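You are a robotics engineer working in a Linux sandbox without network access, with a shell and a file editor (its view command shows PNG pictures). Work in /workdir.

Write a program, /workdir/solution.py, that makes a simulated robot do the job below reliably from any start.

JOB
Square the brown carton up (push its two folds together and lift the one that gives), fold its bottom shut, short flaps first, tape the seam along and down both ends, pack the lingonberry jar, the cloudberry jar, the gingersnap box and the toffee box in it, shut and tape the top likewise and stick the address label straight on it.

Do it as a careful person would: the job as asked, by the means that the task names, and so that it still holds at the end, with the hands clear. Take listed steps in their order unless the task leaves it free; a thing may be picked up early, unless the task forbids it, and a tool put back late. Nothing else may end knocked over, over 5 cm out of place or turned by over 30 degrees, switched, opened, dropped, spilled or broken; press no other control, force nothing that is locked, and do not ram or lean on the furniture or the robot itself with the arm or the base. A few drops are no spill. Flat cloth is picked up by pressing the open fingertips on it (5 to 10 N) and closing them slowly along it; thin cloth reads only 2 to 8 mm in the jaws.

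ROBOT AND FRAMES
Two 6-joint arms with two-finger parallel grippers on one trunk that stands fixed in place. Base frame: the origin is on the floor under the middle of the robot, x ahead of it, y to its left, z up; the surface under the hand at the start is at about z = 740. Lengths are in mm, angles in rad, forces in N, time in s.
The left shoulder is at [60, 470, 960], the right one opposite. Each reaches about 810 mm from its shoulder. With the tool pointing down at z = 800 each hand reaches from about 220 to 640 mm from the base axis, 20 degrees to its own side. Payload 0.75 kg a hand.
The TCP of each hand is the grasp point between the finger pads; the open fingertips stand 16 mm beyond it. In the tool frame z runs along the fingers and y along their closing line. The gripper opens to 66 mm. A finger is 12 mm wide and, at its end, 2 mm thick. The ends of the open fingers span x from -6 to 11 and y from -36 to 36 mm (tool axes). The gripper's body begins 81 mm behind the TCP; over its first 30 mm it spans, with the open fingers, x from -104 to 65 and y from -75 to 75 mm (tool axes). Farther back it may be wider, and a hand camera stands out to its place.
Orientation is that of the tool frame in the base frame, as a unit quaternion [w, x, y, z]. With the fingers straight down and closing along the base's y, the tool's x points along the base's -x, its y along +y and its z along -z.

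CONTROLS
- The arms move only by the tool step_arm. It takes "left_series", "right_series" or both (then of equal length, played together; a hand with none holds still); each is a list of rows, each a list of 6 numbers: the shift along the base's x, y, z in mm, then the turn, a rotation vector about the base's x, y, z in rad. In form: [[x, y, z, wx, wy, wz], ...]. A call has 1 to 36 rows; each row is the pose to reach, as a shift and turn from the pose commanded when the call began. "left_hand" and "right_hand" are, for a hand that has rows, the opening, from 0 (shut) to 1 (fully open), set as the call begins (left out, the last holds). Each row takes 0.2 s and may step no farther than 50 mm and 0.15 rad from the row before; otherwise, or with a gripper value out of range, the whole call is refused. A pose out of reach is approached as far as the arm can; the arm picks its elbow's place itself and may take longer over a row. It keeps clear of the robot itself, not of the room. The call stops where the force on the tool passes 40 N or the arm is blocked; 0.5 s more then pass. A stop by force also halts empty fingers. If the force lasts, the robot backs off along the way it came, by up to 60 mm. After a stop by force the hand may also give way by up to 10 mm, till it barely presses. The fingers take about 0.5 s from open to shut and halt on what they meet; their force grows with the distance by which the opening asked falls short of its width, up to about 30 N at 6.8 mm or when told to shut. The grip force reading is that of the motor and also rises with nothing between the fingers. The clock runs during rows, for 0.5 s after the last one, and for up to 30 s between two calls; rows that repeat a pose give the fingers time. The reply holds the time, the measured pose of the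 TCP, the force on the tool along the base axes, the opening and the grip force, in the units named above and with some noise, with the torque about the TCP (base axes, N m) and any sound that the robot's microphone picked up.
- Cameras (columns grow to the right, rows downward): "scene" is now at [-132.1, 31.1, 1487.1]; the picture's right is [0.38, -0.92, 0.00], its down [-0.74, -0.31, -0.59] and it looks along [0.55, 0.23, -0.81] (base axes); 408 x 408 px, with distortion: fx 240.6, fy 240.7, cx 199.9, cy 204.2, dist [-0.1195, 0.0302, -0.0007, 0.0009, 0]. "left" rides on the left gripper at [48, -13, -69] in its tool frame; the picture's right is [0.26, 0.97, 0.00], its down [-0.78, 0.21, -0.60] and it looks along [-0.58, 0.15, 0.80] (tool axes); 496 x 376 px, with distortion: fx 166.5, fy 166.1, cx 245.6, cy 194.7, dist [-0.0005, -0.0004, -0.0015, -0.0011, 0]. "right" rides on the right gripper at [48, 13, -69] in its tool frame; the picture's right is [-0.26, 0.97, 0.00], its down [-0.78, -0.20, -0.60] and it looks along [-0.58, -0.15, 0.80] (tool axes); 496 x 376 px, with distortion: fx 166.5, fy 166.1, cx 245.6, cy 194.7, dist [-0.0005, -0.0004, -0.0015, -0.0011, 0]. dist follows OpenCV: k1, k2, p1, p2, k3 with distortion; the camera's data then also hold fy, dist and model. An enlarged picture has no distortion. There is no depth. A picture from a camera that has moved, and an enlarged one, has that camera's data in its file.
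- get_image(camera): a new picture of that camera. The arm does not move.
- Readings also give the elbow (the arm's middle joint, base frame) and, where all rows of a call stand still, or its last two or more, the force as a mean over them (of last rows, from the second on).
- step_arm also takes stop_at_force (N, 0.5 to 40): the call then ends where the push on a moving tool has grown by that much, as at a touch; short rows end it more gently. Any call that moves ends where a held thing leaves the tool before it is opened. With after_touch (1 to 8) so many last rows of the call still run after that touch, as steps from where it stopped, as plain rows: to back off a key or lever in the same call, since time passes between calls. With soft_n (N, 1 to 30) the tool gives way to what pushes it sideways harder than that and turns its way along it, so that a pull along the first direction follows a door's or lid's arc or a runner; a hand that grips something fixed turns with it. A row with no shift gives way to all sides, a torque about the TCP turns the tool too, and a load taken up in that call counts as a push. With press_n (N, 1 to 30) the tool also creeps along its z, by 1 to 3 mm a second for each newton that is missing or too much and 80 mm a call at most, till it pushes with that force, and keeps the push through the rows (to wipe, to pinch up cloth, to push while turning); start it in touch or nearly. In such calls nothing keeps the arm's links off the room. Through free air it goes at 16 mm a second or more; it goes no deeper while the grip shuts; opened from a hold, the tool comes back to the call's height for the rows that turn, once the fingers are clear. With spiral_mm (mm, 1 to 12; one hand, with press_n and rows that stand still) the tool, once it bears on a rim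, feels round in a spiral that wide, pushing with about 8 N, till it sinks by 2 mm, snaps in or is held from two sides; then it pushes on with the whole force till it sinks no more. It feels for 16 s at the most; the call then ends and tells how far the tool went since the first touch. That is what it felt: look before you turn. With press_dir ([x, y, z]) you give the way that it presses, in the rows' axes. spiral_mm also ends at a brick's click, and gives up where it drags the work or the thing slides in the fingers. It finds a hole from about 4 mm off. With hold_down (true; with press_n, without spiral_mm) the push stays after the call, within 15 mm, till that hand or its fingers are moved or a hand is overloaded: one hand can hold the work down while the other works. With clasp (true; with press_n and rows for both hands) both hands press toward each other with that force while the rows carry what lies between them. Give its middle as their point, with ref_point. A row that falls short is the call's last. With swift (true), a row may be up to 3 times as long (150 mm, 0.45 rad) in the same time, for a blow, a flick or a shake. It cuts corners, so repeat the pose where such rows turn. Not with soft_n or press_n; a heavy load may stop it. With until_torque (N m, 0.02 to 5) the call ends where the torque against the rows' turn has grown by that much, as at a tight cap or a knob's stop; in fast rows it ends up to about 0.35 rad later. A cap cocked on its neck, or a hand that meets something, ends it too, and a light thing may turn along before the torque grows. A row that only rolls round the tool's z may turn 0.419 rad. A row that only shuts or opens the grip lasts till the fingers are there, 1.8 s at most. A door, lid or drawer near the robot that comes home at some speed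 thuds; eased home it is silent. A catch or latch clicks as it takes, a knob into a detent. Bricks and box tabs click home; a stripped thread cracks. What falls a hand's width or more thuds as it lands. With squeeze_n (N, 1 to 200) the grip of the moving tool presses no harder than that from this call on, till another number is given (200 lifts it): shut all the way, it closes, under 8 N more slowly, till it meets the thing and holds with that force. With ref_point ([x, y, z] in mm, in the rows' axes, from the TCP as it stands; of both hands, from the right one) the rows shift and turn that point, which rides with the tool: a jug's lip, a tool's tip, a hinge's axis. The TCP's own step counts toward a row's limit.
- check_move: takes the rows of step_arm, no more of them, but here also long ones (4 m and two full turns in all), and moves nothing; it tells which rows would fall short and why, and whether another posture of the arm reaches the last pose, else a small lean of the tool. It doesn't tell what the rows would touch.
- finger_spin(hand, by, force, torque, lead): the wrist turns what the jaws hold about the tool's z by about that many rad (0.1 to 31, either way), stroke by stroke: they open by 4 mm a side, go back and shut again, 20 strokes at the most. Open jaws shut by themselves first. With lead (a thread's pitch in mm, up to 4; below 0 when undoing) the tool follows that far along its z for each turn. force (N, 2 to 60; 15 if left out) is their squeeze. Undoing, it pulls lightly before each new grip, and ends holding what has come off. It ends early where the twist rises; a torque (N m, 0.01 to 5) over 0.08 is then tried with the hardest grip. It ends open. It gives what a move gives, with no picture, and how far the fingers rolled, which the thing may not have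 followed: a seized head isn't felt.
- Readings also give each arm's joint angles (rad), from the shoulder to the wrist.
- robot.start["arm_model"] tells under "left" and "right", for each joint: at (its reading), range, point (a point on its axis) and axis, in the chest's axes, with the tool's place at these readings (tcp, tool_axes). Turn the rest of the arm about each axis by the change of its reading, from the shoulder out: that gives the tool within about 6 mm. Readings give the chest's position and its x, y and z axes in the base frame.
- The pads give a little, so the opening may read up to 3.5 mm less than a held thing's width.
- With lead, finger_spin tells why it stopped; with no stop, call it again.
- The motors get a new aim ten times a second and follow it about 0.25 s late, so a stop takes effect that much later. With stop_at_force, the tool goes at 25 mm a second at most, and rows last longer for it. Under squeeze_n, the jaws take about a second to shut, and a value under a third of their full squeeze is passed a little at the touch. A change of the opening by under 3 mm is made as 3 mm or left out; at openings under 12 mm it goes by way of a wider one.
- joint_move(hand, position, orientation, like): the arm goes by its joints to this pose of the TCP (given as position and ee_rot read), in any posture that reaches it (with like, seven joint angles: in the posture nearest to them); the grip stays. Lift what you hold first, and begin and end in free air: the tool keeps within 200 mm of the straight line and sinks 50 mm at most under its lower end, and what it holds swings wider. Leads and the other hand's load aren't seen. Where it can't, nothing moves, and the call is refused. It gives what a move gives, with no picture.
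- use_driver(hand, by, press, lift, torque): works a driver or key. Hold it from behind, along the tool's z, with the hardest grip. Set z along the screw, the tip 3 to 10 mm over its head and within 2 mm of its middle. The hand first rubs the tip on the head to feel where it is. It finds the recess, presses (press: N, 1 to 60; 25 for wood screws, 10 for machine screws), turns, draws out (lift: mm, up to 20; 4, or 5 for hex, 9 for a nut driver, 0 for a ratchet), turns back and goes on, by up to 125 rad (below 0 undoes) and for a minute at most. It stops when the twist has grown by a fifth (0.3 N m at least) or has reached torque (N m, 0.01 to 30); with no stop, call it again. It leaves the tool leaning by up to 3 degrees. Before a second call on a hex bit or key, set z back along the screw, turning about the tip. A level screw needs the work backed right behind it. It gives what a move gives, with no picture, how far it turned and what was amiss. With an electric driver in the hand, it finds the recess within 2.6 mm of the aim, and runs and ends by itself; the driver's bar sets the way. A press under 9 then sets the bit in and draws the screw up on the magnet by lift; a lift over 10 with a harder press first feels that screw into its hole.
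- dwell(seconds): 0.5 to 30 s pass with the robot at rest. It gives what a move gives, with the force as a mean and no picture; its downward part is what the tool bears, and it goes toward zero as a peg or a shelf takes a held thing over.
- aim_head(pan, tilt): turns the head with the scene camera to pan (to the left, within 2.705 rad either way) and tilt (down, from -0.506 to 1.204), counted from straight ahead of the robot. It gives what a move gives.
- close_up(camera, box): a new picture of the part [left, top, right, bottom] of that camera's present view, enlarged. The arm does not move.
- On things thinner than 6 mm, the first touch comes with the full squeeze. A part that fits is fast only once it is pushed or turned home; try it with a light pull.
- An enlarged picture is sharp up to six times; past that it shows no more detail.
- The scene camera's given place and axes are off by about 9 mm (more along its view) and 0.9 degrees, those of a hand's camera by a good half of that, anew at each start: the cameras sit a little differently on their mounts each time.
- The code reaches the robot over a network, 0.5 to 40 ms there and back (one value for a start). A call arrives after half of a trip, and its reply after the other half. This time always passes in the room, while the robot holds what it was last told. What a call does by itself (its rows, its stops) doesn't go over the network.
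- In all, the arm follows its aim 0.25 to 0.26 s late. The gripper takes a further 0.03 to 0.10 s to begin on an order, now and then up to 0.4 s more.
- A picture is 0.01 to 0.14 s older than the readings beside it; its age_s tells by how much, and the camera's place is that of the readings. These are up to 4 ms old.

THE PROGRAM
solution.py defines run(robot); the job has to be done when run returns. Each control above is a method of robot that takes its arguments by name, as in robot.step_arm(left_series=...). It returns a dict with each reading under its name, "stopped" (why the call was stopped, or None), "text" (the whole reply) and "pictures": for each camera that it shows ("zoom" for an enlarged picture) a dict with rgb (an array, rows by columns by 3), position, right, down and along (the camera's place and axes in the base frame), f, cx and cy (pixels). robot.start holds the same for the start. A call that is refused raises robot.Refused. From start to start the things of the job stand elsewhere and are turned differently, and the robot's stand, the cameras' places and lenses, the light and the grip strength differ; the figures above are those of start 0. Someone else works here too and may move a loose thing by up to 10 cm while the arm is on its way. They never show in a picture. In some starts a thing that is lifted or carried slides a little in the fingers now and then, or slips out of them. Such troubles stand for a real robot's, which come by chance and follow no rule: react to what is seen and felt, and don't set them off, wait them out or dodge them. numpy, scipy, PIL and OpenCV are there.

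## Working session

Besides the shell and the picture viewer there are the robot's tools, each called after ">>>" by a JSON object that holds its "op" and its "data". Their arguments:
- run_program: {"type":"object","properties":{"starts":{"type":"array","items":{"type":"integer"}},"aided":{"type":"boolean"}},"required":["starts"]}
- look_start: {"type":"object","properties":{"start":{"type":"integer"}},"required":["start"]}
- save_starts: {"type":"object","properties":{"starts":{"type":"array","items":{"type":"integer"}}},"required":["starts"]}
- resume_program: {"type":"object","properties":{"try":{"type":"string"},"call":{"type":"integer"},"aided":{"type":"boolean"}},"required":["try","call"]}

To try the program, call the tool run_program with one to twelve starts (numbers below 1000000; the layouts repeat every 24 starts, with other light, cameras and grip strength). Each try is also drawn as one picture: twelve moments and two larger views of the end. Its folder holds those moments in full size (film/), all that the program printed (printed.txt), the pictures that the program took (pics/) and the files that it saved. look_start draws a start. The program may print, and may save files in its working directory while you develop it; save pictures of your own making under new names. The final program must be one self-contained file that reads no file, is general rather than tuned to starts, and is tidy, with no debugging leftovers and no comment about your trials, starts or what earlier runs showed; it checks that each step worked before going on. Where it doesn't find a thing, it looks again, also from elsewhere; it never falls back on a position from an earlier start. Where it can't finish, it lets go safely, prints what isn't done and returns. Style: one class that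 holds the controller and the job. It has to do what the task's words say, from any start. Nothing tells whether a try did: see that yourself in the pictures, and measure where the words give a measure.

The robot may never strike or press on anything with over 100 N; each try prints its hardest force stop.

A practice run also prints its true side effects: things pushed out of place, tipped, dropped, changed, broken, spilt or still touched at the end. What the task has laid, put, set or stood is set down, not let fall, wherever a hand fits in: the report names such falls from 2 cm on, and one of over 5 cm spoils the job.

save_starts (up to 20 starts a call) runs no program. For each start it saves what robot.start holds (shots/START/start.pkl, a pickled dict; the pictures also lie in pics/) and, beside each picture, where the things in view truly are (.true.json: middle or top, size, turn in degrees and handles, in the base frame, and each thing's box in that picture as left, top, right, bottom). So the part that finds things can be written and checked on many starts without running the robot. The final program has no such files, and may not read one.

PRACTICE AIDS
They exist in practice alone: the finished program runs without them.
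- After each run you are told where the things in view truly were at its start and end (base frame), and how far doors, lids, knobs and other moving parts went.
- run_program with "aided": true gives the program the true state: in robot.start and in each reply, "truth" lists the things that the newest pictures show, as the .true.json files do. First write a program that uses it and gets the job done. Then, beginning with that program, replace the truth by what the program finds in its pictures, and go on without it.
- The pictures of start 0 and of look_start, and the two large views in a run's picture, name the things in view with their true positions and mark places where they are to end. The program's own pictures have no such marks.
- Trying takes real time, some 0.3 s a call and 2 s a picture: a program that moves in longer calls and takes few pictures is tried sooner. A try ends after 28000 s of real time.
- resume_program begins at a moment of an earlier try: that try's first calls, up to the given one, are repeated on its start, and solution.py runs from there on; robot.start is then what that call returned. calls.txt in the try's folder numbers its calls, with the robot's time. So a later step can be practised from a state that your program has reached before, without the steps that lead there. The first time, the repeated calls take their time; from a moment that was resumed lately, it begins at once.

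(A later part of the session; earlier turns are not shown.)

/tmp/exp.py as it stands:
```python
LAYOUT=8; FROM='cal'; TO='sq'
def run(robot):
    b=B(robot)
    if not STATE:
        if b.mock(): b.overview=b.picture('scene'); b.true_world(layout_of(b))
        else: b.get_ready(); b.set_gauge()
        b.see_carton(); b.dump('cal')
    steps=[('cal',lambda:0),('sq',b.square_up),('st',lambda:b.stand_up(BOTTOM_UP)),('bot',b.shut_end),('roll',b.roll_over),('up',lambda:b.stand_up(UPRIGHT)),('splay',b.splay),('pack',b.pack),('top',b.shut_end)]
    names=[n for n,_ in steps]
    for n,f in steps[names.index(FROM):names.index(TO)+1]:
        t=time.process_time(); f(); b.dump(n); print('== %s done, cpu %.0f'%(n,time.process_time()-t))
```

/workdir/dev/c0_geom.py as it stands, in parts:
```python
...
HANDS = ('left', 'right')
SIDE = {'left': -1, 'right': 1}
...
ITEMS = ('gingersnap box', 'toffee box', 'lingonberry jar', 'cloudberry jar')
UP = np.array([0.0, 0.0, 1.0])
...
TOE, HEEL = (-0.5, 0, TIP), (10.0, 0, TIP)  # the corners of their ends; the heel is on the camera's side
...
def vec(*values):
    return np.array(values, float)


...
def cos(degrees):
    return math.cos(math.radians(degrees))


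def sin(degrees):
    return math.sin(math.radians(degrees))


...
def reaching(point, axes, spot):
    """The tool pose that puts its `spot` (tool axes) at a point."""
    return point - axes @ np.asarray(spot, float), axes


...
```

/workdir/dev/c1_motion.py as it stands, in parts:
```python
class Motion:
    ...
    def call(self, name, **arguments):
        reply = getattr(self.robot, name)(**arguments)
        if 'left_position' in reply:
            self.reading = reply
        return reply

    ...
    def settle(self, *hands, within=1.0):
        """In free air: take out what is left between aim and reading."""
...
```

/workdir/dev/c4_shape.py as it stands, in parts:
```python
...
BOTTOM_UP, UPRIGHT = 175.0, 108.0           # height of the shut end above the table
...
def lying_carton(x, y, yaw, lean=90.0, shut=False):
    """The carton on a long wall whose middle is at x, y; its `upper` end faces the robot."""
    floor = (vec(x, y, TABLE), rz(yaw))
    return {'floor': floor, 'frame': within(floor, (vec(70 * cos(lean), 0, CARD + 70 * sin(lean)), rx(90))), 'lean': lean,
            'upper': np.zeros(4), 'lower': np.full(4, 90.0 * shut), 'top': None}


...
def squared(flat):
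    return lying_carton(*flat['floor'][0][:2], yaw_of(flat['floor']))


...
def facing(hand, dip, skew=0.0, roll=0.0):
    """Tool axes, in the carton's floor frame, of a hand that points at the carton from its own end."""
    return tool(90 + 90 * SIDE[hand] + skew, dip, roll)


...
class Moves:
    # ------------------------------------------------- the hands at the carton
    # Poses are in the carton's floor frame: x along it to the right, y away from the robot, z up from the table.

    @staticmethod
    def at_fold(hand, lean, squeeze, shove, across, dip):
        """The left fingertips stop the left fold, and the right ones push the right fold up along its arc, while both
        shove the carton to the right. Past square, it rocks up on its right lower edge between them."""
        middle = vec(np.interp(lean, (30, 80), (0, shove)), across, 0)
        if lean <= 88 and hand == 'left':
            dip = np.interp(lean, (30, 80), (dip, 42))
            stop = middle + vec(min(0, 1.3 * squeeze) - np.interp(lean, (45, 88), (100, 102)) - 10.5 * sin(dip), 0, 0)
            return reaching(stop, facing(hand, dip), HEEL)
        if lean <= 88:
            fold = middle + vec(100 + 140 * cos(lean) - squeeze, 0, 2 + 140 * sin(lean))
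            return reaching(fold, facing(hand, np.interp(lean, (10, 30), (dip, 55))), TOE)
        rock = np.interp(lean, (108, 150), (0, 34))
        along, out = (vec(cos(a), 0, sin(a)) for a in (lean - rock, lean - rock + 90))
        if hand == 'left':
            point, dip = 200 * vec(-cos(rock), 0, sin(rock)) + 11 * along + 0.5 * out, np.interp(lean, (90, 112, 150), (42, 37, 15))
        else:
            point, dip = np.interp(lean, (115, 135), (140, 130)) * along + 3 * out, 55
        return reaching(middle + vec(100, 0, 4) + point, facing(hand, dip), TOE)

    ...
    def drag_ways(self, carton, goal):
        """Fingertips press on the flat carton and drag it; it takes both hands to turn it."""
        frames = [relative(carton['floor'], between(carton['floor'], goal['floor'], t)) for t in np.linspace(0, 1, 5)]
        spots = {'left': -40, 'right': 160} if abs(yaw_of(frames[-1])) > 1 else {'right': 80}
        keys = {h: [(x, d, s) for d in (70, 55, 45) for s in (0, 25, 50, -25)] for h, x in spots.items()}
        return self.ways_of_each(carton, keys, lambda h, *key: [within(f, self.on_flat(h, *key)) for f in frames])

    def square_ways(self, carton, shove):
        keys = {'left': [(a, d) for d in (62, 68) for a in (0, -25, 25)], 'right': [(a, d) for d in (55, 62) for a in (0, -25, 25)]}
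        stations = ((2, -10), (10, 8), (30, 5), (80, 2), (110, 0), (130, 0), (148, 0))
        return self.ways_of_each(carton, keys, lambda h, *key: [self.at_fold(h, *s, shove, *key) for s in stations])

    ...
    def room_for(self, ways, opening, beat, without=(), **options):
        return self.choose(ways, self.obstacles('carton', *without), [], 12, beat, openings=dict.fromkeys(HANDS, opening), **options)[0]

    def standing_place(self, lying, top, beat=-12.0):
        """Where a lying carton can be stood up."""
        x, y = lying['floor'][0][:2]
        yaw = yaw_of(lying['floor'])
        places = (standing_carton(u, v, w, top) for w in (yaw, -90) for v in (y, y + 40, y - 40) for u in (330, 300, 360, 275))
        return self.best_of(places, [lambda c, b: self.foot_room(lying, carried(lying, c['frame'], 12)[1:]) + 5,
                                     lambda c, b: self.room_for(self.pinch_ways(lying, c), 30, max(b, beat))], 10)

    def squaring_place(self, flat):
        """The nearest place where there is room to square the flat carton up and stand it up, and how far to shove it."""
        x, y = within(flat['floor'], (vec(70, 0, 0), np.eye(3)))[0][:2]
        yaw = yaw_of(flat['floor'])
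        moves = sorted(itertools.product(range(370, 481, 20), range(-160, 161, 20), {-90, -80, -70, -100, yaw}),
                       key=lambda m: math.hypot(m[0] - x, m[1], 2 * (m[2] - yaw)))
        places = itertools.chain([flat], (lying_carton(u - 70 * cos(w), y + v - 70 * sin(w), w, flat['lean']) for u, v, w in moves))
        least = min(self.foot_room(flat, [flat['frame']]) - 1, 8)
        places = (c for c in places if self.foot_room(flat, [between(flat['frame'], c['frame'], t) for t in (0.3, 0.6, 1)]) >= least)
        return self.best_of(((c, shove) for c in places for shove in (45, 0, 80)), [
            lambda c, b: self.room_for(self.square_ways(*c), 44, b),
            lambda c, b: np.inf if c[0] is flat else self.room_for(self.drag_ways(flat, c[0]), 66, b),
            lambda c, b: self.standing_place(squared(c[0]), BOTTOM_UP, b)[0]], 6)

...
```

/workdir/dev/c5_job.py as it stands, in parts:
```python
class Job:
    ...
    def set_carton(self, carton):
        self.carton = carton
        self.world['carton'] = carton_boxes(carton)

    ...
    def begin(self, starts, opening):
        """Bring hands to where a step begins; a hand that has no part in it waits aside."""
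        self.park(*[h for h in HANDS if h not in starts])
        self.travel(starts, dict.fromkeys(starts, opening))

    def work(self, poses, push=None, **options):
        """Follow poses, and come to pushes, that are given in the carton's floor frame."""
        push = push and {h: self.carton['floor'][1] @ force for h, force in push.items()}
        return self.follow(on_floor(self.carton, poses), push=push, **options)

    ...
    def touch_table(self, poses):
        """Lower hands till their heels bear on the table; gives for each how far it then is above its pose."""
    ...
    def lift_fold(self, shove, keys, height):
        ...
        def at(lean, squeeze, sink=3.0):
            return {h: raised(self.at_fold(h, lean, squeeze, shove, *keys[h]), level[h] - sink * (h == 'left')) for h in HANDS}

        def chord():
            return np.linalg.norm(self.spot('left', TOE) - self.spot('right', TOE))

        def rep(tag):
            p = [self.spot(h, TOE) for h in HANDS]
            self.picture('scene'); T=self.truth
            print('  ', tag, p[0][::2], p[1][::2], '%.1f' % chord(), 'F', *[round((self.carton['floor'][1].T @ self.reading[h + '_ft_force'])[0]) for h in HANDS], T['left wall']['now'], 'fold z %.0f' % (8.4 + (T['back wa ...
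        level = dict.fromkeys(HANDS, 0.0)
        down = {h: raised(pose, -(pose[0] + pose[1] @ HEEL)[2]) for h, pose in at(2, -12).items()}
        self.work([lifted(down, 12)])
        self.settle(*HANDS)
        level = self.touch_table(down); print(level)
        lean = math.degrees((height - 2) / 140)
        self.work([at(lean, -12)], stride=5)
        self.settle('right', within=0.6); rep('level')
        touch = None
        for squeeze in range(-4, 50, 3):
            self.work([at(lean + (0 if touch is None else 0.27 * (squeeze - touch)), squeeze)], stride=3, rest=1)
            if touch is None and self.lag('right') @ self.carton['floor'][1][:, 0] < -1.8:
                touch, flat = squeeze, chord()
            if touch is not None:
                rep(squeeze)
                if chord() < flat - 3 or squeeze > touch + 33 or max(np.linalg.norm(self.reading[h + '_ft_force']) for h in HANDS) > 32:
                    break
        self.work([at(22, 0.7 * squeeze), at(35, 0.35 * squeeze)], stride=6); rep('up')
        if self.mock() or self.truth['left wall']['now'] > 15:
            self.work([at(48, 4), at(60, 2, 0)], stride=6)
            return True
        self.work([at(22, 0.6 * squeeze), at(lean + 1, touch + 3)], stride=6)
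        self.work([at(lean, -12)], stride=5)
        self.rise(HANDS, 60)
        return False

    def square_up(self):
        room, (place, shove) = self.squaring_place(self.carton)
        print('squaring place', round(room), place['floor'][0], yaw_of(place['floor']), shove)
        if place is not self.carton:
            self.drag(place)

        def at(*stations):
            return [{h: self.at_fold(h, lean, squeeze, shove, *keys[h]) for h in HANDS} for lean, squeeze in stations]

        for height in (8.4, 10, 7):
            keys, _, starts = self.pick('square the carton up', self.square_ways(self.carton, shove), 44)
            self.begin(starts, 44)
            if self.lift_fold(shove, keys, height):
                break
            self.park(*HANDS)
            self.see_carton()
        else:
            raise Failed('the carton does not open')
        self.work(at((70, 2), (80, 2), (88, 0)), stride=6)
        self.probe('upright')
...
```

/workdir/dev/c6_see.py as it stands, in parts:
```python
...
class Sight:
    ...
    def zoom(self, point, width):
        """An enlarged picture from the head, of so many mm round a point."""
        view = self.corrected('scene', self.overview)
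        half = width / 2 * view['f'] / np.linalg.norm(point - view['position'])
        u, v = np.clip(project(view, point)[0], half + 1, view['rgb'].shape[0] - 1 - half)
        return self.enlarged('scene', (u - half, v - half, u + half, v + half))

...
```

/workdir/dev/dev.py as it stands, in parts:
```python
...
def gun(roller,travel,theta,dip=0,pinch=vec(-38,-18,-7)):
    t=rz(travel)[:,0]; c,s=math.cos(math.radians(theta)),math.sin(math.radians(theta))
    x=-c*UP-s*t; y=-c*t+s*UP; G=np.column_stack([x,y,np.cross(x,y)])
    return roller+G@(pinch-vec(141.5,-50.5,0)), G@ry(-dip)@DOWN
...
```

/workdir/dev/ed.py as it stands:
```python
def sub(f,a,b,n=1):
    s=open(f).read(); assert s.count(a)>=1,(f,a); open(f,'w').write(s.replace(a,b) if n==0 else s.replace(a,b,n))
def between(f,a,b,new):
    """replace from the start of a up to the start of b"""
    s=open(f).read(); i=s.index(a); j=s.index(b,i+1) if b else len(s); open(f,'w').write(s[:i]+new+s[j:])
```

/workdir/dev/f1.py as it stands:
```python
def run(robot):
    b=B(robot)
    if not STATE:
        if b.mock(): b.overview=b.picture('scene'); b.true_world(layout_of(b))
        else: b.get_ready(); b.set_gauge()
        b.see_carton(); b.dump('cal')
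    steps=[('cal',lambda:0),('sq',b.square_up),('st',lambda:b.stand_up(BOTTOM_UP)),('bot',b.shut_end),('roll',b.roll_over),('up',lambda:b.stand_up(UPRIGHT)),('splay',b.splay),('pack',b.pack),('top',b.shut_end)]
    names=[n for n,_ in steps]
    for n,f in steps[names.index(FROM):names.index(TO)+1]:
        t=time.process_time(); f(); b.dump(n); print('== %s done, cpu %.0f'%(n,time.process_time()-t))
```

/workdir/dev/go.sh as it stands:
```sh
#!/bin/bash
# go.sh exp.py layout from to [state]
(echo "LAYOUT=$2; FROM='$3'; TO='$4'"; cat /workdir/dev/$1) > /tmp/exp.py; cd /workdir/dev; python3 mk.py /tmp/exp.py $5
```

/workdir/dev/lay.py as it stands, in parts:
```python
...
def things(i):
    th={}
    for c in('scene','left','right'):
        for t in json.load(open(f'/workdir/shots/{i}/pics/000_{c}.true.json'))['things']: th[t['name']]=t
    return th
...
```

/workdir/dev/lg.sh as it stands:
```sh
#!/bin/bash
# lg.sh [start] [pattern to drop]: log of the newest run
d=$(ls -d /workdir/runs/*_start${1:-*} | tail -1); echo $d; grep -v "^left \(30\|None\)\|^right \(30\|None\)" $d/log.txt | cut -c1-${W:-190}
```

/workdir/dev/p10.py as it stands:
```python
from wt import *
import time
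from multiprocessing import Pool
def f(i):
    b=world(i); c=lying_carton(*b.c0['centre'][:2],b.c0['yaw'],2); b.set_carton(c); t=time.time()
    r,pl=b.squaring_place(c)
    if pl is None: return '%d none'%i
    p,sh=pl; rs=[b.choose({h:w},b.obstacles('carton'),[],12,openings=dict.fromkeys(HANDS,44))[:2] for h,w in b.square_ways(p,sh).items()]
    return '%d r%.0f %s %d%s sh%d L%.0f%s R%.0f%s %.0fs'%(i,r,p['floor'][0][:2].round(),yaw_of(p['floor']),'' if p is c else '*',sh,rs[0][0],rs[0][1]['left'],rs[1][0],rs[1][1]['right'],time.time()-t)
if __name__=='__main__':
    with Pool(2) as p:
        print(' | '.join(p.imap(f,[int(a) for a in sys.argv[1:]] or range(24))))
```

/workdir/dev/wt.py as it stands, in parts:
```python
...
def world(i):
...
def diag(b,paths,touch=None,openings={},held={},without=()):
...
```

>>> {"op": "run_program", "data": {"starts": [121,124,122], "aided": true}}

```text
start 121: the program ran to its end; ended at 150 s after 107 calls; force stops 0; side effects: none; picture: runs/062_start121/film.png
truly, at the start (base frame, mm): brown carton middle [383.0, -115.0, 742.0], turned -77.0 degrees; lingonberry jar middle [315.0, 186.0, 781.0], turned 110.0 degrees; brown carton inside top [340.0, -125.0, 813.0], turned -77.0 degrees; cloudberry jar middle [277.0, 290.0, 781.0], turned 110.0 degrees; gingersnap box middle [397.0, 216.0, 768.0], turned 110.0 degrees; toffee box middle [359.0, 320.0, 765.0], turned 110.0 degrees; address label middle [506.0, 215.0, 815.0], turned -88.0 degrees; preserve board middle [336.0, 253.0, 744.0], turned 110.0 degrees; label feeder middle [532.0, 216.0, 777.0], turned -88.0 degrees; brown carton left bottom flap middle [296.0, -104.0, 748.0], turned to 0.0 degrees (shut 90.0, open 0.0); brown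 carton front bottom flap middle [299.0, -134.0, 742.0], turned to 0.0 degrees (shut 90.0, open 0.0); brown carton left wall middle [377.0, -86.0, 748.0], turned to 2.0 degrees (shut 90.0, open 0.0); brown carton left top flap middle [457.0, -67.0, 748.0], turned to 0.0 degrees (shut 90.0, open 0.0); brown carton back bottom flap middle [331.0, -271.0, 751.0], turned to 0.0 degrees (shut 90.0, open 0.0); brown carton front top flap middle [467.0, -95.0, 742.0], turned to 0.0 degrees (shut 90.0, open 0.0); brown carton back wall middle [415.0, -251.0, 751.0], turned to 178.0 degrees (shut 90.0, open 0.0)
truly, at the end (base frame, mm): brown carton middle [378.0, -40.0, 742.0], turned -67.0 degrees; lingonberry jar middle [315.0, 186.0, 781.0], turned 110.0 degrees; brown carton inside top [337.0, -58.0, 813.0], turned -67.0 degrees; cloudberry jar middle [277.0, 290.0, 781.0], turned 110.0 degrees; gingersnap box middle [397.0, 216.0, 768.0], turned 110.0 degrees; toffee box middle [359.0, 320.0, 765.0], turned 110.0 degrees; address label middle [506.0, 215.0, 815.0], turned -88.0 degrees; blue tape gun middle [395.0, -445.0, 769.0], turned 16.0 degrees; brown carton right bottom flap middle [358.0, -202.0, 800.0], turned to 0.1 degrees (shut 90.0, open 0.0); brown carton back bottom flap middle [330.0, -147.0, 861.0], turned to 0.0 degrees (shut 90.0, open 0.0); preserve board middle [336.0, 253.0, 744.0], turned 110.0 degrees
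truly, parts that move: brown carton left bottom flap turns from 90 (shut) to 0 (open) degrees: 0 at the start, 0 to 0 on the way, 0 at the end; brown carton front bottom flap turns from 90 (shut) to 0 (open) degrees: 0 at the start, 0 to 0.2 on the way, 0.2 at the end; brown carton left wall turns from 90 (shut) to 0 (open) degrees: 2 at the start, 2 to 135.1 on the way, 84.8 at the end; brown carton left top flap turns from 90 (shut) to 0 (open) degrees: 0 at the start, 0 to 0 on the way, 0 at the end; brown carton back bottom flap turns from 90 (shut) to 0 (open) degrees: 0 at the start, 0 to 0 on the way, 0 at the end; brown carton front top flap turns from 90 (shut) to 0 (open) degrees: 0 at the start, 0 to 1.3 on the way, 1.3 at the end; brown carton back wall turns from 90 (shut) to 0 (open) degrees: 178 at the start, 45 to 178 on the way, 124.5 at the end; brown carton back top flap turns from 90 (shut) to 0 (open) degrees: 0 at the start, 0 to 0 on the way, 0 at the end
END

start 124: the program ran to its end; ended at 180 s after 135 calls; force stops 0; side effects: none; picture: runs/062_start124/film.png
truly, at the start (base frame, mm): brown carton middle [468.0, 2.0, 742.0], turned -96.0 degrees; lingonberry jar middle [381.0, 371.0, 781.0], turned -86.0 degrees; brown carton inside top [423.0, 6.0, 813.0], turned -96.0 degrees; cloudberry jar middle [389.0, 261.0, 781.0], turned -86.0 degrees; gingersnap box middle [294.0, 364.0, 768.0], turned -86.0 degrees; toffee box middle [303.0, 255.0, 765.0], turned -86.0 degrees; address label middle [507.0, 249.0, 815.0], turned -78.0 degrees; brown carton left bottom flap middle [389.0, 41.0, 748.0], turned to 0.0 degrees (shut 90.0, open 0.0); brown carton front bottom flap middle [382.0, 11.0, 742.0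], turned to 0.0 degrees (shut 90.0, open 0.0); brown carton back bottom flap middle [366.0, -128.0, 751.0], turned to 0.0 degrees (shut 90.0, open 0.0); brown carton left wall middle [471.0, 31.0, 748.0], turned to 2.0 degrees (shut 90.0, open 0.0); brown carton back wall middle [452.0, -138.0, 751.0], turned to 178.0 degrees (shut 90.0, open 0.0); brown carton left top flap middle [553.0, 22.0, 748.0], turned to 0.0 degrees (shut 90.0, open 0.0); brown carton front top flap middle [553.0, -8.0, 742.0], turned to 0.0 degrees (shut 90.0, open 0.0); brown carton back top flap middle [538.0, -147.0, 751.0], turned to 0.0 degrees (shut 90.0, open 0.0); preserve board middle [343.0, 313.0, 744.0], turned -86.0 degrees
truly, at the end (base frame, mm): brown carton middle [437.0, -15.0, 742.0], turned -71.0 degrees; lingonberry jar middle [381.0, 371.0, 781.0], turned -86.0 degrees; brown carton inside top [395.0, -29.0, 813.0], turned -71.0 degrees; cloudberry jar middle [389.0, 261.0, 781.0], turned -86.0 degrees; gingersnap box middle [294.0, 364.0, 768.0], turned -86.0 degrees; toffee box middle [303.0, 255.0, 765.0], turned -86.0 degrees; address label middle [507.0, 249.0, 815.0], turned -78.0 degrees; blue tape gun middle [404.0, -357.0, 769.0], turned 1.0 degrees; preserve board middle [343.0, 313.0, 744.0], turned -86.0 degrees
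truly, parts that move: brown carton left bottom flap turns from 90 (shut) to 0 (open) degrees: 0 at the start, 0 to 0 on the way, 0 at the end; brown carton front bottom flap turns from 90 (shut) to 0 (open) degrees: 0 at the start, 0 to 0.2 on the way, 0.2 at the end; brown carton back bottom flap turns from 90 (shut) to 0 (open) degrees: 0 at the start, 0 to 0 on the way, 0 at the end; brown carton left wall turns from 90 (shut) to 0 (open) degrees: 2 at the start, 2 to 2 on the way, 2 at the end; brown carton back wall turns from 90 (shut) to 0 (open) degrees: 178 at the start, 178 to 178 on the way, 178 at the end; brown carton left top flap turns from 90 (shut) to 0 (open) degrees: 0 at the start, 0 to 0 on the way, 0 at the end; brown carton front top flap turns from 90 (shut) to 0 (open) degrees: 0 at the start, 0 to 0.1 on the way, 0.1 at the end; brown carton back top flap turns from 90 (shut) to 0 (open) degrees: 0 at the start, 0 to 0 on the way, 0 at the end
EXC Failed('the carton does not open') [('run', 1968), ('run', 1993), ('square_up', 1327)]

start 122: the program ran to its end; ended at 137 s after 103 calls; force stops 0; side effects: none; picture: runs/062_start122/film.png
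truly, at the start (base frame, mm): brown carton middle [416.0, -94.0, 742.0], turned -120.0 degrees; lingonberry jar middle [385.0, 278.0, 781.0], turned -94.0 degrees; brown carton inside top [377.0, -71.0, 813.0], turned -120.0 degrees; cloudberry jar middle [376.0, 168.0, 781.0], turned -94.0 degrees; gingersnap box middle [298.0, 285.0, 768.0], turned -94.0 degrees; toffee box middle [290.0, 175.0, 765.0], turned -94.0 degrees; address label middle [508.0, 156.0, 815.0], turned -106.0 degrees; brown carton back bottom flap middle [270.0, -171.0, 751.0], turned to 0.0 degrees (shut 90.0, open 0.0); brown carton front bottom flap middle [341.0, -50.0, 742.0], turned to 0.0 degrees (shut 90.0, open 0.0); brown carton left bottom flap middle [360.0, -26.0, 748.0], turned to 0.0 degrees (shut 90.0, open 0.0); brown carton back wall middle [345.0, -215.0, 751.0], turned to 178.0 degrees (shut 90.0, open 0.0); brown carton left wall middle [431.0, -68.0, 748.0], turned to 2.0 degrees (shut 90.0, open 0.0); preserve board middle [339.0, 227.0, 744.0], turned -94.0 degrees; brown carton left top flap middle [502.0, -110.0, 748.0], turned to 0.0 degrees (shut 90.0, open 0.0); brown carton back top flap middle [419.0, -258.0, 751.0], turned to 0.0 degrees (shut 90.0, open 0.0); brown carton front top flap middle [490.0, -138.0, 742.0], turned to 0.0 degrees (shut 90.0, open 0.0)
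truly, at the end (base frame, mm): brown carton middle [397.0, -127.0, 742.0], turned -102.0 degrees; lingonberry jar middle [385.0, 278.0, 781.0], turned -94.0 degrees; brown carton inside top [353.0, -118.0, 813.0], turned -102.0 degrees; cloudberry jar middle [376.0, 168.0, 781.0], turned -94.0 degrees; gingersnap box middle [298.0, 285.0, 768.0], turned -94.0 degrees; toffee box middle [290.0, 175.0, 765.0], turned -94.0 degrees; address label middle [508.0, 156.0, 815.0], turned -106.0 degrees; blue tape gun middle [416.0, -449.0, 769.0], turned 2.0 degrees; brown carton right wall middle [375.0, -232.0, 813.0], turned to 85.8 degrees (shut 90.0, open 0.0); brown carton right bottom flap middle [294.0, -215.0, 813.0], turned to 0.1 degrees (shut 90.0, open 0.0); brown carton right top flap middle [456.0, -249.0, 813.0], turned to 0.2 degrees (shut 90.0, open 0.0); brown carton back wall middle [395.0, -137.0, 885.0], turned to 94.2 degrees (shut 90.0, open 0.0)
truly, parts that move: brown carton back bottom flap turns from 90 (shut) to 0 (open) degrees: 0 at the start, -3.1 to 0 on the way, -0.9 at the end; brown carton front bottom flap turns from 90 (shut) to 0 (open) degrees: 0 at the start, 0 to 0.1 on the way, 0.1 at the end; brown carton left bottom flap turns from 90 (shut) to 0 (open) degrees: 0 at the start, 0 to 6.6 on the way, 1.3 at the end; brown carton back wall turns from 90 (shut) to 0 (open) degrees: 178 at the start, 45 to 178 on the way, 94.2 at the end; brown carton left wall turns from 90 (shut) to 0 (open) degrees: 2 at the start, 2 to 135.1 on the way, 85.8 at the end; brown carton left top flap turns from 90 (shut) to 0 (open) degrees: 0 at the start, 0 to 0 on the way, 0 at the end; brown carton back top flap turns from 90 (shut) to 0 (open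) degrees: 0 at the start, 0 to 0 on the way, 0 at the end; brown carton front top flap turns from 90 (shut) to 0 (open) degrees: 0 at the start, 0 to 1.2 on the way, 1.2 at the end
END
```

```bash
cd /workdir/dev && for s in 121 124 122; do W=110 ./lg.sh $s | grep -v "^saved\|^==\|^ties\|lag \|^/work\|^missing\|^gauge\|^squaring\|^drag\|^46 "; done
```

```text
   cloudber 0.35 [ 175.8 -806.9] 
53 85s carton [386.3 -67.2] -68 tilt 0 lean 2.0 [0. 0. 0. 0.]
square the carton up {'left': (25, 62), 'right': (25, 62)} -3
{'left': np.float64(1.1994304985022701), 'right': np.float64(-1.7258840166767548)}
   level [-110.4    5.6] [251.7   8.1] 362.1 F -1 0 2.0 fold z 9
   -1 [-100.     5.2] [243.    5.8] 343.0 F -16 5 2.0 fold z 9
   2 [-100.2    5. ] [243.    7.2] 343.2 F -16 7 2.0 fold z 9
   5 [-99.8   5.4] [242.9   7.2] 342.7 F -17 8 2.0 fold z 9
   8 [-99.   6.] [243.1   9.8] 342.1 F -16 9 2.0 fold z 12
   11 [-99.7   4.8] [242.9  11.8] 342.7 F -16 12 2.0 fold z 13
   14 [-99.7   4.8] [242.5  13.7] 342.3 F -15 13 2.0 fold z 16
   17 [-98.9   5.3] [242.9  16.4] 342.0 F -17 15 2.0 fold z 18
   20 [-99.1   5.3] [242.6  17.8] 341.9 F -16 16 2.0 fold z 19
   23 [-99.3   5.3] [242.6  20.1] 342.2 F -17 17 2.5 fold z 22
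   26 [-99.3   5.3] [240.8  23.7] 340.6 F -16 21 8.8 fold z 32
   29 [-99.3   5.3] [241.3  24.4] 341.2 F -16 20 9.0 fold z 32
   32 [-99.8   5.1] [239.2  27.1] 339.8 F -17 20 10.9 fold z 39
   up [-98.7   5.7] [220.6  78.9] 327.6 F -12 5 34.3 fold z 113
97 upright 124s ([401.5, -107.6, 745.0], np.float64(-69.1), 2) baTF=0 baW=91 frTF=0 leBF=0 leTF=0 leW=88 riBF=
100 over 130s ([412.8, -140.8, 769.0], np.float64(-70.1), 16) baTF=0 baW=45 frTF=0 leBF=0 leTF=0 leW=135 riBF=
107 150s carton [368.7 -46.9] -68 tilt 0 lean 84.8 [0. 0. 0. 0.]
END
53 81s carton [429.4   4. ] -70 tilt 0 lean 2.0 [0. 0. 0. 0.]
square the carton up {'left': (0, 68), 'right': (25, 62)} 16
{'left': np.float64(-0.05431631641459944), 'right': np.float64(1.1182029736445749)}
   level [-116.     4.9] [252.    9.2] 368.9 F 0 0 2.0 fold z 9
   2 [-102.     3.2] [241.3   9.2] 344.1 F -14 4 2.0 fold z 8
   5 [-101.5    3.7] [241.3   9.7] 343.6 F -16 4 2.0 fold z 8
   8 [-101.2    3.7] [236.6  13.5] 338.7 F -12 3 2.0 fold z 8
   up [-96.    4.1] [217.5  79.8] 323.4 F -3 -1 2.0 fold z 9
81 115s carton [434.3  -9. ] -70 tilt 0 lean 2.0 [0. 0. 0. 0.]
square the carton up {'left': (0, 62), 'right': (25, 62)} 14
{'left': np.float64(0.3575300878615373), 'right': np.float64(1.0841247007479389)}
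   level [-113.3    6. ] [252.2  13. ] 366.6 F 2 -2 2.0 fold z 9
   2 [-101.2    4.7] [242.4  11.3] 344.4 F -18 3 2.0 fold z 9
   5 [-99.7   5.1] [242.   12.5] 342.7 F -10 4 2.0 fold z 9
   8 [-99.    4.6] [236.1  16.1] 336.3 F -9 3 2.0 fold z 9
   up [-96.8   4.7] [218.   79.7] 324.6 F -8 0 2.0 fold z 9
110 149s carton [436.3 -13. ] -71 tilt 0 lean 2.0 [0. 0. 0. 0.]
square the carton up {'left': (0, 62), 'right': (25, 55)} 9
{'left': np.float64(-0.07816005858191133), 'right': np.float64(-0.5102083930822552)}
   level [-115.     5.6] [251.9   6. ] 367.8 F 2 1 2.0 fold z 9
   -4 [-107.2    4.8] [251.4   5.4] 359.4 F -15 7 2.0 fold z 9
   -1 [-102.7    4.5] [242.    6.8] 345.5 F -16 3 2.0 fold z 9
   up [-98.4   4.9] [236.   78.1] 343.1 F -5 8 2.0 fold z 80
135 180s carton [435.3 -15. ] -71 tilt 0 lean 2.0 [0. 0. 0. 0.]
EXC Failed('the carton does not open') [('run', 1968), ('run', 1993), ('square_up', 1327)]
   leaflet 0.50 [670.4 -51.2];missing []
53 76s carton [403.2 -77.4] -100 tilt 0 lean 2.0 [0. 0. 0. 0.]
square the carton up {'left': (-25, 68), 'right': (-25, 62)} 6
{'left': np.float64(0.7224790518693567), 'right': np.float64(-0.013981336358792618)}
   level [-114.5    4. ] [252.2   7.8] 366.7 F -6 1 2.0 fold z 9
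   5 [-104.7    4.7] [238.4   6.8] 343.2 F -13 9 2.0 fold z 8
   8 [-105.     4.6] [238.3   7. ] 343.3 F -12 9 2.0 fold z 8
   11 [-104.9    4.1] [237.7   7.7] 342.6 F -12 14 2.0 fold z 9
   14 [-105.7    3.9] [236.6   7.9] 342.3 F -12 16 2.0 fold z 9
   17 [-106.6    3.8] [235.5   8.3] 342.2 F -13 21 2.2 fold z 9
   20 [-108.3    4.2] [234.4   8.8] 342.7 F -16 23 2.5 fold z 11
   23 [-109.5    3.9] [231.9  11.5] 341.6 F -16 26 3.4 fold z 13
   26 [-111.4    3.8] [230.2  12.9] 341.8 F -17 27 4.2 fold z 16
   29 [-113.3    3.6] [228.8  14.2] 342.3 F -18 32 4.7 fold z 18
   up [-109.5    4.9] [213.1  78.4] 331.0 F -7 -2 31.2 fold z 109
93 upright 112s ([402.7, -113.4, 745.0], np.float64(-99.2), 2) baBF=0 baW=93 frBF=0 leBF=0 leTF=0 leW=86 riBF=
96 over 118s ([407.2, -149.3, 765.0], np.float64(-101.2), 14) baBF=-3 baW=45 frBF=0 leBF=6 leTF=0 leW=135 riBF
103 136s carton [ 398.9 -122.4] -101 tilt 0 lean 85.8 [0. 0. 0. 0.]
END
```

```bash
cd /workdir/dev && python3 - <<'E'
from ed import *
between('c5_job.py',"        touch = None\n","        self.work([at(22, 0.7 * squeeze)",'''        pressed, flat = 0.0, None
        for squeeze in range(5, 56, 3):
            self.work([at(lean + 0.24 * max(0.0, pressed - 5), squeeze)], stride=4, rest=1)
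            pressed = chord() - 340 + squeeze
            if pressed > 8:
                flat = flat or chord()
                if squeeze % 2: rep(squeeze)
                if chord() < flat - 3:
                    break
                if pressed > 40 or max(np.linalg.norm(self.reading[h + '_ft_force']) for h in HANDS) > 31:
                    self.call('dwell', seconds=3); rep('dwell')
                    break
''')
sub('c5_job.py',"at(lean + 1, touch + 3)","at(lean + 1, 6)")
sub('c5_job.py',"(8.4, 10, 7)","(6.5, 7.5, 5.5)")
sub('c5_job.py',"level = self.touch_table(down); print(level)","level = self.touch_table(down)")
E
cat > p11.py <<'E'
from wt import *
for i,(x,y,w,sh) in {7:(390,-206,-90,45),10:(426,-181,-70,45),13:(421,-185,-83,80),16:(390,-195,-90,45)}.items():
    b=world(i); c=lying_carton(x,y,w,2); b.set_carton(c); print(i,'gun',b.gun[0][:2],'jars',[b.things[k][0][:2] for k in ITEMS[2:]],'label',b.things['label'][0][:2])
    for h,ws in b.square_ways(c,sh).items():
        ws=list(ws)
        for key,p in (ws[1],ws[4]): print('  ',key,diag(b,{h:p},[],{h:44},without=('carton',)))
E
tail -8 wt.py | cut -c1-200; OMP_NUM_THREADS=1 python3 p11.py
```

```text
            t=b.clearance(h,q,[],[] if touch is not None else None,openings.get(h),held.get(h))
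            if c.min()<20 and (n=='table' or c.min()<t.min()): s+=' %s %.0f@%d'%(n[:6],c.min(),c.argmin())
        if touch: c=b.clearance(h,q,[],touch,openings.get(h),held.get(h)); s+=' touch %.0f@%d'%(c.min(),c.argmin())
        out.append(s)
    if len(tr)==2:
        c=[b.clearance('left',[tr['left'][k]],[],b.arm_boxes('right',tr['right'][k],openings.get('right'),held.get('right')),openings.get('left'),[])[0] for k in range(len(tr['left']))]
        out.append('arms %.0f@%d'%(min(c),np.argmin(c)))
    return ' | '.join(out)
7 gun [ 380. -584.] jars [array([360., 133.]), array([352.,  23.])] label [467.  62.]
   (-25, 62) l+ room 11@7/13 q[ 56  62  59  58  29 -79] table 18@7 board 12@7 cloudb -7@2 label 18@2
   (-25, 68) l+ room 6@3/13 q[ 58  64  44  14  54 -38] table 18@7 board 12@7 cloudb -4@2
   (-25, 55) r- room 84@0/14 q[ -20   19  126 -139  -56   40] gun -17@2
   (-25, 62) r+ room 80@2/14 q[ -16   25  128   41   43 -141] gun -4@2
10 gun [ 428. -595.] jars [array([351., 146.]), array([346.,  37.])] label [458.  92.]
   (-25, 62) l+ room 7@8/13 q[  59   56   73   96    9 -103] table 18@7 board 10@7 cloudb -5@2
   (-25, 68) l+ room 7@8/13 q[  59   56   73   96    9 -103] table 18@7 board 10@7 cloudb -0@2
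   (-25, 55) r+ room 55@2/14 q[  -9   45   87   33   69 -136] gun -0@2
   (-25, 62) r+ room 64@2/14 q[  -6   42   91   28   63 -133] gun 7@2
13 gun [ 383. -573.] jars [array([304.,  -1.]), array([296., 109.])] label [504. 106.]
   (-25, 62) l+ room -2@7/13 q[ 57  67  48  46  27 -61] table 18@7 board 6@2 ginger -7@5 lingon -2@2
   (-25, 68) l+ room -2@7/13 q[ 57  67  48  46  27 -61] table 18@7 board 6@2 ginger -5@6 lingon 3@2
   (-25, 55) r+ room 82@2/14 q[ -13   35  110   41   56 -140] gun -17@2
   (-25, 62) r+ room 90@2/14 q[ -10   32  112   36   50 -134] gun -4@2
16 gun [ 370. -685.] jars [array([326., 111.]), array([329.,   1.])] label [474.  16.]
   (-25, 62) l+ room 16@7/13 q[ 56  60  63  62  28 -83] table 18@7 board 10@2 cloudb -10@5 label -0@3
   (-25, 68) l+ room 14@3/13 q[ 58  61  50  15  51 -40] table 18@7 board 10@7 cloudb -11@6 label 2@8
   (-25, 55) r- room 87@0/14 q[ -18   18  127 -138  -55   41]
   (-25, 62) r+ room 82@2/14 q[ -14   25  129   43   42 -140]
```

```bash
cd /workdir/dev && python3 - <<'E'
from ed import *
between('c4_shape.py',"    def at_fold(","    @staticmethod\n    def on_flat",'''    def at_fold(hand, lean, squeeze, shove, across, dip, skew):
        """The left fingertips stop the left fold, and the right ones push the right fold up along its arc, while both
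        shove the carton to the right. Past square, it rocks up on its right lower edge between them."""
        rock = np.interp(lean, (108, 150), (0, 34))
        along, out = (vec(cos(a), 0, sin(a)) for a in (lean - rock, lean - rock + 90))
        if hand == 'left':
            dip = np.interp(lean, (30, 80, 90, 112, 150), (dip, 42, 42, 37, 15))
            point = vec(min(0, 1.3 * squeeze) - np.interp(lean, (45, 88), (200, 202)), 0, 10.5 * cos(dip))
            if lean > 88:
                point = 200 * vec(-cos(rock), 0, sin(rock)) + 11 * along + 0.5 * out + 4 * UP
        else:
            dip, skew = np.interp(lean, (10, 30), (dip, 55)), np.interp(lean, (20, 80), (skew, 0))
            point = 140 * along + vec(-squeeze, 0, 2)
            if lean > 88:
                point = np.interp(lean, (115, 135), (140, 130)) * along + 3 * out + 4 * UP
        return reaching(vec(100 + np.interp(lean, (30, 80), (0, shove)), across, 0) + point, facing(hand, dip, -SIDE[hand] * skew), TOE)

''')
between('c4_shape.py',"        keys = {'left': [(a, d) for d in (62, 68)","        stations = ((2, -10)","""        keys = {h: [(a, d, s) for d in dips for s in (0, 20, 38) for a in (0, -25, 25)] for h, dips in (('left', (62, 66)), ('right', (55, 62)))}
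""")
sub('c4_shape.py',"self.room_for(self.square_ways(*c), 44, b)","self.room_for(self.square_ways(*c), 0, b)")
sub('c5_job.py',"self.square_ways(self.carton, shove), 44)\n            self.begin(starts, 44)","self.square_ways(self.carton, shove), 0)\n            self.begin(starts, 0)")
sub('p10.py',"HANDS,44","HANDS,0")
E
OMP_NUM_THREADS=1 python3 p10.py 0 3 7 9 10 11 13 15 16 21
```

```text
0 r3 [382. -21.] -100* sh45 L18(0, 62, 0) R3(-25, 62, 20) 25s | 3 r10 [ 446. -109.] -70* sh45 L10(25, 66, 38) R12(25, 62, 0) 17s | 7 r3 [ 418. -187.] -80* sh45 L3(-25, 66, 38) R8(25, 62, 0) 32s | 9 r12 [ 438. -151.] -80* sh45 L12(-25, 66, 38) R13(25, 62, 0) 32s | 10 r6 [ 419. -184.] -64* sh45 L13(0, 62, 20) R27(0, 55, 0) 23s | 11 r6 [ 397. -137.] -113* sh45 L8(25, 62, 38) R9(0, 62, 20) 1s | 13 r0 [ 390. -204.] -90* sh45 L2(0, 66, 38) R13(-25, 62, 38) 25s | 15 r7 [ 410. -160.] -90* sh45 L13(0, 62, 0) R7(-25, 62, 38) 31s | 16 r-5 [ 390. -195.] -90* sh45 L-3(0, 66, 0) R35(0, 55, 0) 41s | 21 r9 [ 432. -145.] -75* sh45 L18(-25, 62, 38) R13(-25, 62, 38) 9s
```

```bash
cd /workdir/dev && cat > p11.py <<'E'
from wt import *
for i,(x,y,w,sh) in ((16,(390,-195,-90,45)),(16,(380,-230,-75,0)),(13,(390,-204,-90,45))):
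    b=world(i); c=lying_carton(x,y,w,2); b.set_carton(c); print(i,'boxes',[b.things[k][0][:2] for k in ITEMS[:2]],'stand',b.standing_place(squared(c),BOTTOM_UP)[0],'drag',b.room_for(b.drag_ways(lying_carton(*b.c0['centre'][:2],b.c0['yaw'],2),c),66,-99))
    ws=list(b.square_ways(c,sh)['left'])
    for key,p in (ws[0],ws[3],ws[6],ws[16]): print('  ',key,diag(b,{'left':p},[],{'left':0},without=('carton',)))
E
OMP_NUM_THREADS=1 python3 p11.py
```

```text
16 boxes [array([239., 109.]), array([242.,  -1.])] stand 0.12817873987785333 drag -4.738434345311207
   (0, 62, 0) l+ room 8@7/13 q[ 54  63  56  57  32 -79] table 18@7 board 10@7 cloudb -1@2 label -5@5
   (0, 62, 20) l+ room 9@8/13 q[ 59  57  71  88   9 -95] table 18@7 board 10@7 cloudb -11@2 label 1@8
   (0, 62, 38) l+ room 11@8/13 q[ 65  57  71 -87  10  95] table 18@7 board 10@7 cloudb -10@6 label 4@2
   (-25, 66, 38) l+ room 16@8/13 q[ 67  55  75 -96  12 105] table 18@7 board 9@2 toffee 14@6 cloudb -10@3
16 boxes [array([239., 109.]), array([242.,  -1.])] stand -12.0 drag -36.69725853303396
   (0, 62, 0) l+ room 12@3/13 q[ 62  62  50   9  41 -18] table 18@7 board 10@7 cloudb -10@8
   (0, 62, 20) l+ room 9@7/13 q[ 67  55  75 -71   9  79] table 18@7 board 10@7 toffee 8@8 cloudb -4@2
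   (0, 62, 38) l+ room 3@3/13 q[ 69  65  43 -19  49  41] table 18@7 board 10@7 toffee 6@8 cloudb -7@8
   (-25, 66, 38) l+ room -4@3/13 q[ 70  68  36 -16  56  40] body 10@8 table 18@7 board 10@7 toffee 1@8 cloudb 7@8
13 boxes [array([391.,   5.]), array([383., 115.])] stand 0.12817873987785333 drag 4.951467156924546
   (0, 62, 0) l+ room 3@7/13 q[ 54  65  52  54  32 -75] table 18@7 board 10@7 ginger -14@8 lingon 5@2
   (0, 62, 20) l+ room 8@8/13 q[ 59  58  68  78   9 -85] table 18@7 board 10@7 ginger -14@6 lingon -4@2
   (0, 62, 38) l+ room 12@8/13 q[ 65  58  68 -78  10  86] table 18@7 board 10@7 ginger 1@2 lingon -4@2
   (-25, 66, 38) l+ room 17@8/13 q[ 67  56  72 -88  12  97] table 18@7 board 10@7 ginger 7@7 lingon -11@2
```

```bash
cd /workdir/dev && python3 - <<'E'
from ed import *
sub('c5_job.py',"if squeeze % 2: rep(squeeze)","if squeeze % 9 == 2: rep(squeeze)")
sub('c5_job.py',"self.settle('right', within=0.6); rep('level')","self.settle('right', within=0.6)")
E
./go.sh f1.py 8 cal up && time OMP_NUM_THREADS=1 python3 mock.py 8; ls /workdir/runs/062_start121/pics | head -12; ls /workdir/runs/062_start121/pics | tail -70 | head -12
```

```text
 mock ok, 361 s
000_left.json
000_left.png
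000_right.json
000_right.png
000_scene.json
000_scene.png
003_scene.json
003_scene.png
004_zoom.json
004_zoom.png
005_zoom.json
005_zoom.png
032_right.json
032_right.png
036_left.json
036_left.png
037_right.json
037_right.png
041_left.json
041_left.png
042_right.json
042_right.png
046_zoom.json
046_zoom.png
real	0m10.532s
user	0m10.431s
sys	0m0.060s
```

>>> {"op": "run_program", "data": {"starts": [125,127], "aided": true}}

```text
start 125: the program ran to its end; ended at 158 s after 125 calls; force stops 7, the hardest at 56 N; side effects: none; picture: runs/063_start125/film.png
truly, at the start (base frame, mm): brown carton middle [440.0, -160.0, 742.0], turned -99.0 degrees; lingonberry jar middle [428.0, 331.0, 781.0], turned -86.0 degrees; brown carton inside top [396.0, -153.0, 813.0], turned -99.0 degrees; cloudberry jar middle [435.0, 221.0, 781.0], turned -86.0 degrees; gingersnap box middle [342.0, 325.0, 768.0], turned -86.0 degrees; toffee box middle [349.0, 215.0, 765.0], turned -86.0 degrees; address label middle [534.0, 130.0, 815.0], turned -90.0 degrees; brown carton left bottom flap middle [363.0, -117.0, 748.0], turned to 0.0 degrees (shut 90.0, open 0.0); brown carton front bottom flap middle [355.0, -147.0, 742.0], turned to 0.0 degrees (shut 90.0, open 0.0); brown carton left wall middle [445.0, -130.0, 748.0], turned to 2.0 degrees (shut 90.0, open 0.0); preserve board middle [390.0, 273.0, 744.0], turned -86.0 degrees; brown carton left top flap middle [526.0, -142.0, 748.0], turned to 0.0 degrees (shut 90.0, open 0.0); brown carton back bottom flap middle [334.0, -285.0, 751.0], turned to 0.0 degrees (shut 90.0, open 0.0); brown carton front top flap middle [526.0, -173.0, 742.0], turned to 0.0 degrees (shut 90.0, open 0.0); brown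 carton back wall middle [419.0, -298.0, 751.0], turned to 178.0 degrees (shut 90.0, open 0.0); label feeder middle [560.0, 130.0, 777.0], turned -90.0 degrees
truly, at the end (base frame, mm): brown carton middle [487.0, -68.0, 742.0], turned -110.0 degrees; lingonberry jar middle [428.0, 331.0, 781.0], turned -86.0 degrees; brown carton inside top [446.0, -52.0, 813.0], turned -110.0 degrees; cloudberry jar middle [435.0, 221.0, 781.0], turned -86.0 degrees; gingersnap box middle [342.0, 325.0, 768.0], turned -86.0 degrees; toffee box middle [349.0, 215.0, 765.0], turned -86.0 degrees; address label middle [534.0, 130.0, 815.0], turned -90.0 degrees; blue tape gun middle [430.0, -510.0, 769.0], turned 5.0 degrees; preserve board middle [390.0, 273.0, 744.0], turned -86.0 degrees
truly, parts that move: brown carton left bottom flap turns from 90 (shut) to 0 (open) degrees: 0 at the start, 0 to 0 on the way, 0 at the end; brown carton front bottom flap turns from 90 (shut) to 0 (open) degrees: 0 at the start, 0 to 0 on the way, 0 at the end; brown carton left wall turns from 90 (shut) to 0 (open) degrees: 2 at the start, 2 to 2 on the way, 2 at the end; brown carton left top flap turns from 90 (shut) to 0 (open) degrees: 0 at the start, 0 to 0 on the way, 0 at the end; brown carton back bottom flap turns from 90 (shut) to 0 (open) degrees: 0 at the start, 0 to 0 on the way, 0 at the end; brown carton front top flap turns from 90 (shut) to 0 (open) degrees: 0 at the start, 0 to 0 on the way, 0 at the end; brown carton back wall turns from 90 (shut) to 0 (open) degrees: 178 at the start, 178 to 178 on the way, 178 at the end; brown carton back top flap turns from 90 (shut) to 0 (open) degrees: 0 at the start, 0 to 0 on the way, 0 at the end
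EXC Failed('there is no room to square the carton up') [('run', 1969), ('run', 1994), ('square_up', 1321), ('pick', 1228)]

start 127: the program ran to its end; ended at 151 s after 90 calls; force stops 2, the hardest at 40 N; side effects: none; picture: runs/063_start127/film.png
truly, at the start (base frame, mm): brown carton middle [352.0, -208.0, 742.0], turned -103.0 degrees; lingonberry jar middle [360.0, 133.0, 781.0], turned -94.0 degrees; brown carton inside top [309.0, -198.0, 813.0], turned -103.0 degrees; cloudberry jar middle [352.0, 23.0, 781.0], turned -94.0 degrees; gingersnap box middle [273.0, 139.0, 768.0], turned -94.0 degrees; toffee box middle [265.0, 29.0, 765.0], turned -94.0 degrees; address label middle [467.0, 62.0, 815.0], turned -88.0 degrees; preserve board middle [314.0, 81.0, 744.0], turned -94.0 degrees; label feeder middle [493.0, 63.0, 777.0], turned -88.0 degrees; brown carton left bottom flap middle [278.0, -161.0, 748.0], turned to 0.0 degrees (shut 90.0, open 0.0); brown carton left wall middle [359.0, -179.0, 748.0], turned to 2.0 degrees (shut 90.0, open 0.0); brown carton front bottom flap middle [268.0, -189.0, 742.0], turned to 0.0 degrees (shut 90.0, open 0.0); brown carton left top flap middle [439.0, -196.0, 748.0], turned to 0.0 degrees (shut 90.0, open 0.0); brown carton front top flap middle [437.0, -227.0, 742.0], turned to 0.0 degrees (shut 90.0, open 0.0); brown carton back bottom flap middle [238.0, -326.0, 751.0], turned to 0.0 degrees (shut 90.0, open 0.0); brown carton back wall middle [322.0, -344.0, 751.0], turned to 178.0 degrees (shut 90.0, open 0.0)
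truly, at the end (base frame, mm): brown carton middle [350.0, -159.0, 742.0], turned -97.0 degrees; lingonberry jar middle [360.0, 133.0, 781.0], turned -94.0 degrees; brown carton inside top [306.0, -153.0, 813.0], turned -97.0 degrees; cloudberry jar middle [352.0, 23.0, 781.0], turned -94.0 degrees; gingersnap box middle [273.0, 139.0, 768.0], turned -94.0 degrees; toffee box middle [265.0, 29.0, 765.0], turned -94.0 degrees; address label middle [467.0, 62.0, 815.0], turned -88.0 degrees; blue tape gun middle [380.0, -584.0, 769.0], turned 9.0 degrees; brown carton right wall middle [329.0, -328.0, 744.0], turned to 2.0 degrees (shut 90.0, open 0.0); brown carton right bottom flap middle [247.0, -317.0, 744.0], turned to 0.2 degrees (shut 90.0, open 0.0); brown carton back wall middle [333.0, -298.0, 751.0], turned to 178.0 degrees (shut 90.0, open 0.0); brown carton back bottom flap middle [247.0, -287.0, 751.0], turned to 0.0 degrees (shut 90.0, open 0.0); brown carton back top flap middle [418.0, -309.0, 751.0], turned to 0.0 degrees (shut 90.0, open 0.0)
truly, parts that move: brown carton left bottom flap turns from 90 (shut) to 0 (open) degrees: 0 at the start, 0 to 0 on the way, 0 at the end; brown carton left wall turns from 90 (shut) to 0 (open) degrees: 2 at the start, 2 to 2 on the way, 2 at the end; brown carton front bottom flap turns from 90 (shut) to 0 (open) degrees: 0 at the start, 0 to 0.1 on the way, 0.1 at the end; brown carton left top flap turns from 90 (shut) to 0 (open) degrees: 0 at the start, 0 to 0 on the way, 0 at the end; brown carton front top flap turns from 90 (shut) to 0 (open) degrees: 0 at the start, 0 to 0.1 on the way, 0 at the end; brown carton back bottom flap turns from 90 (shut) to 0 (open) degrees: 0 at the start, 0 to 0 on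 the way, 0 at the end; brown carton back wall turns from 90 (shut) to 0 (open) degrees: 178 at the start, 178 to 178 on the way, 178 at the end; brown carton back top flap turns from 90 (shut) to 0 (open) degrees: 0 at the start, 0 to 0 on the way, 0 at the end
EXC Failed('there is no room to square the carton up') [('run', 1969), ('run', 1994), ('square_up', 1321), ('pick', 1228)]
```

```bash
cd /workdir/dev && python3 - <<'E'
import cv2,glob,numpy as np
f=sorted(glob.glob('/workdir/runs/062_start121/pics/*zoom.png'))
im=cv2.imread(f[6]); print(f[6]); cv2.imwrite('/workdir/pics/m.png',im)
E
for s in 125 127; do W=170 ./lg.sh $s | grep -v "^saved\|^ties\|lag \|^/work\|^missing\|^gauge\|^46 "; done
```

```text
/workdir/runs/062_start121/pics/048_zoom.png
== cal done, cpu 0
squaring place 14 [ 436.7 -163.2  740. ] -99.5 45
square the carton up {'left': (-25, 62, 20), 'right': (-25, 55, 38)} 18
STOP 54 stopped in row 2 (right hand): the force on the tool passed its limit at 44 N (the readings are from after the stop); the commanded pose is now the measured one
STOP 55 stopped in row 2 (right hand): the force on the tool passed its limit at 45 N (the readings are from after the stop); the commanded pose is now the measured one
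STOP 56 stopped in row 2 (right hand): the force on the tool passed its limit at 43 N (the readings are from after the stop); the commanded pose is now the measured one
STOP 57 stopped in row 2 (right hand): the force on the tool passed its limit at 52 N (the readings are from after the stop); the commanded pose is now the measured one
STOP 58 stopped in row 2 (right hand): the force on the tool passed its limit at 56 N (the readings are from after the stop); the commanded pose is now the measured one
STOP 59 stopped in row 3 (right hand): the force on the tool passed its limit at 54 N (the readings are from after the stop); the commanded pose is now the measured one
STOP 64 stopped in row 6 (right hand): the force on the tool passed its limit at 42 N (the readings are from after the stop); the commanded pose is now the measured one
   up [-92.5  17.5] [199.5  83.8] 299.4 F 9 -1 2.0 fold z 9
88 112s carton [ 460.1 -117.4] -104 tilt 0 lean 2.0 [0. 0. 0. 0.]
square the carton up {'left': (-25, 62, 38), 'right': (-25, 55, 20)} 2
   up [-94.8  15.8] [200.5  84.2] 303.1 F 9 0 2.0 fold z 9
125 158s carton [484.6 -71.6] -110 tilt 0 lean 2.0 [0. 0. 0. 0.]
square the carton up {'left': (-25, 62, 38), 'right': (0, 55, 0)} -20
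EXC Failed('there is no room to square the carton up') [('run', 1969), ('run', 1994), ('square_up', 1321), ('pick', 1228)]
== cal done, cpu 0
squaring place 2 [ 417.8 -189.2  740. ] -80.0 45
drag the carton {'left': (-40, 45, 25), 'right': (160, 70, 0)} 6
STOP 49 stopped in row 6 (right hand): the force on the tool passed its limit at 40 N (the readings are from after the stop); the commanded pose is now the measured one
53 105s carton [ 352.4 -212.1] -103 tilt 0 lean 2.0 [0. 0. 0. 0.]
square the carton up {'left': (0, 66, 20), 'right': (25, 55, 38)} 1
STOP 66 stopped in row 6 (right hand): the force on the tool passed its limit at 40 N (the readings are from after the stop); the commanded pose is now the measured one
   up [-92.   23.8] [200.7  79.6] 298.7 F 14 -2 2.0 fold z 9
90 151s carton [ 350.1 -161. ] -98 tilt 0 lean 2.0 [0. 0. 0. 0.]
square the carton up {'left': (25, 62, 0), 'right': (0, 55, 0)} -9
EXC Failed('there is no room to square the carton up') [('run', 1969), ('run', 1994), ('square_up', 1321), ('pick', 1228)]
```

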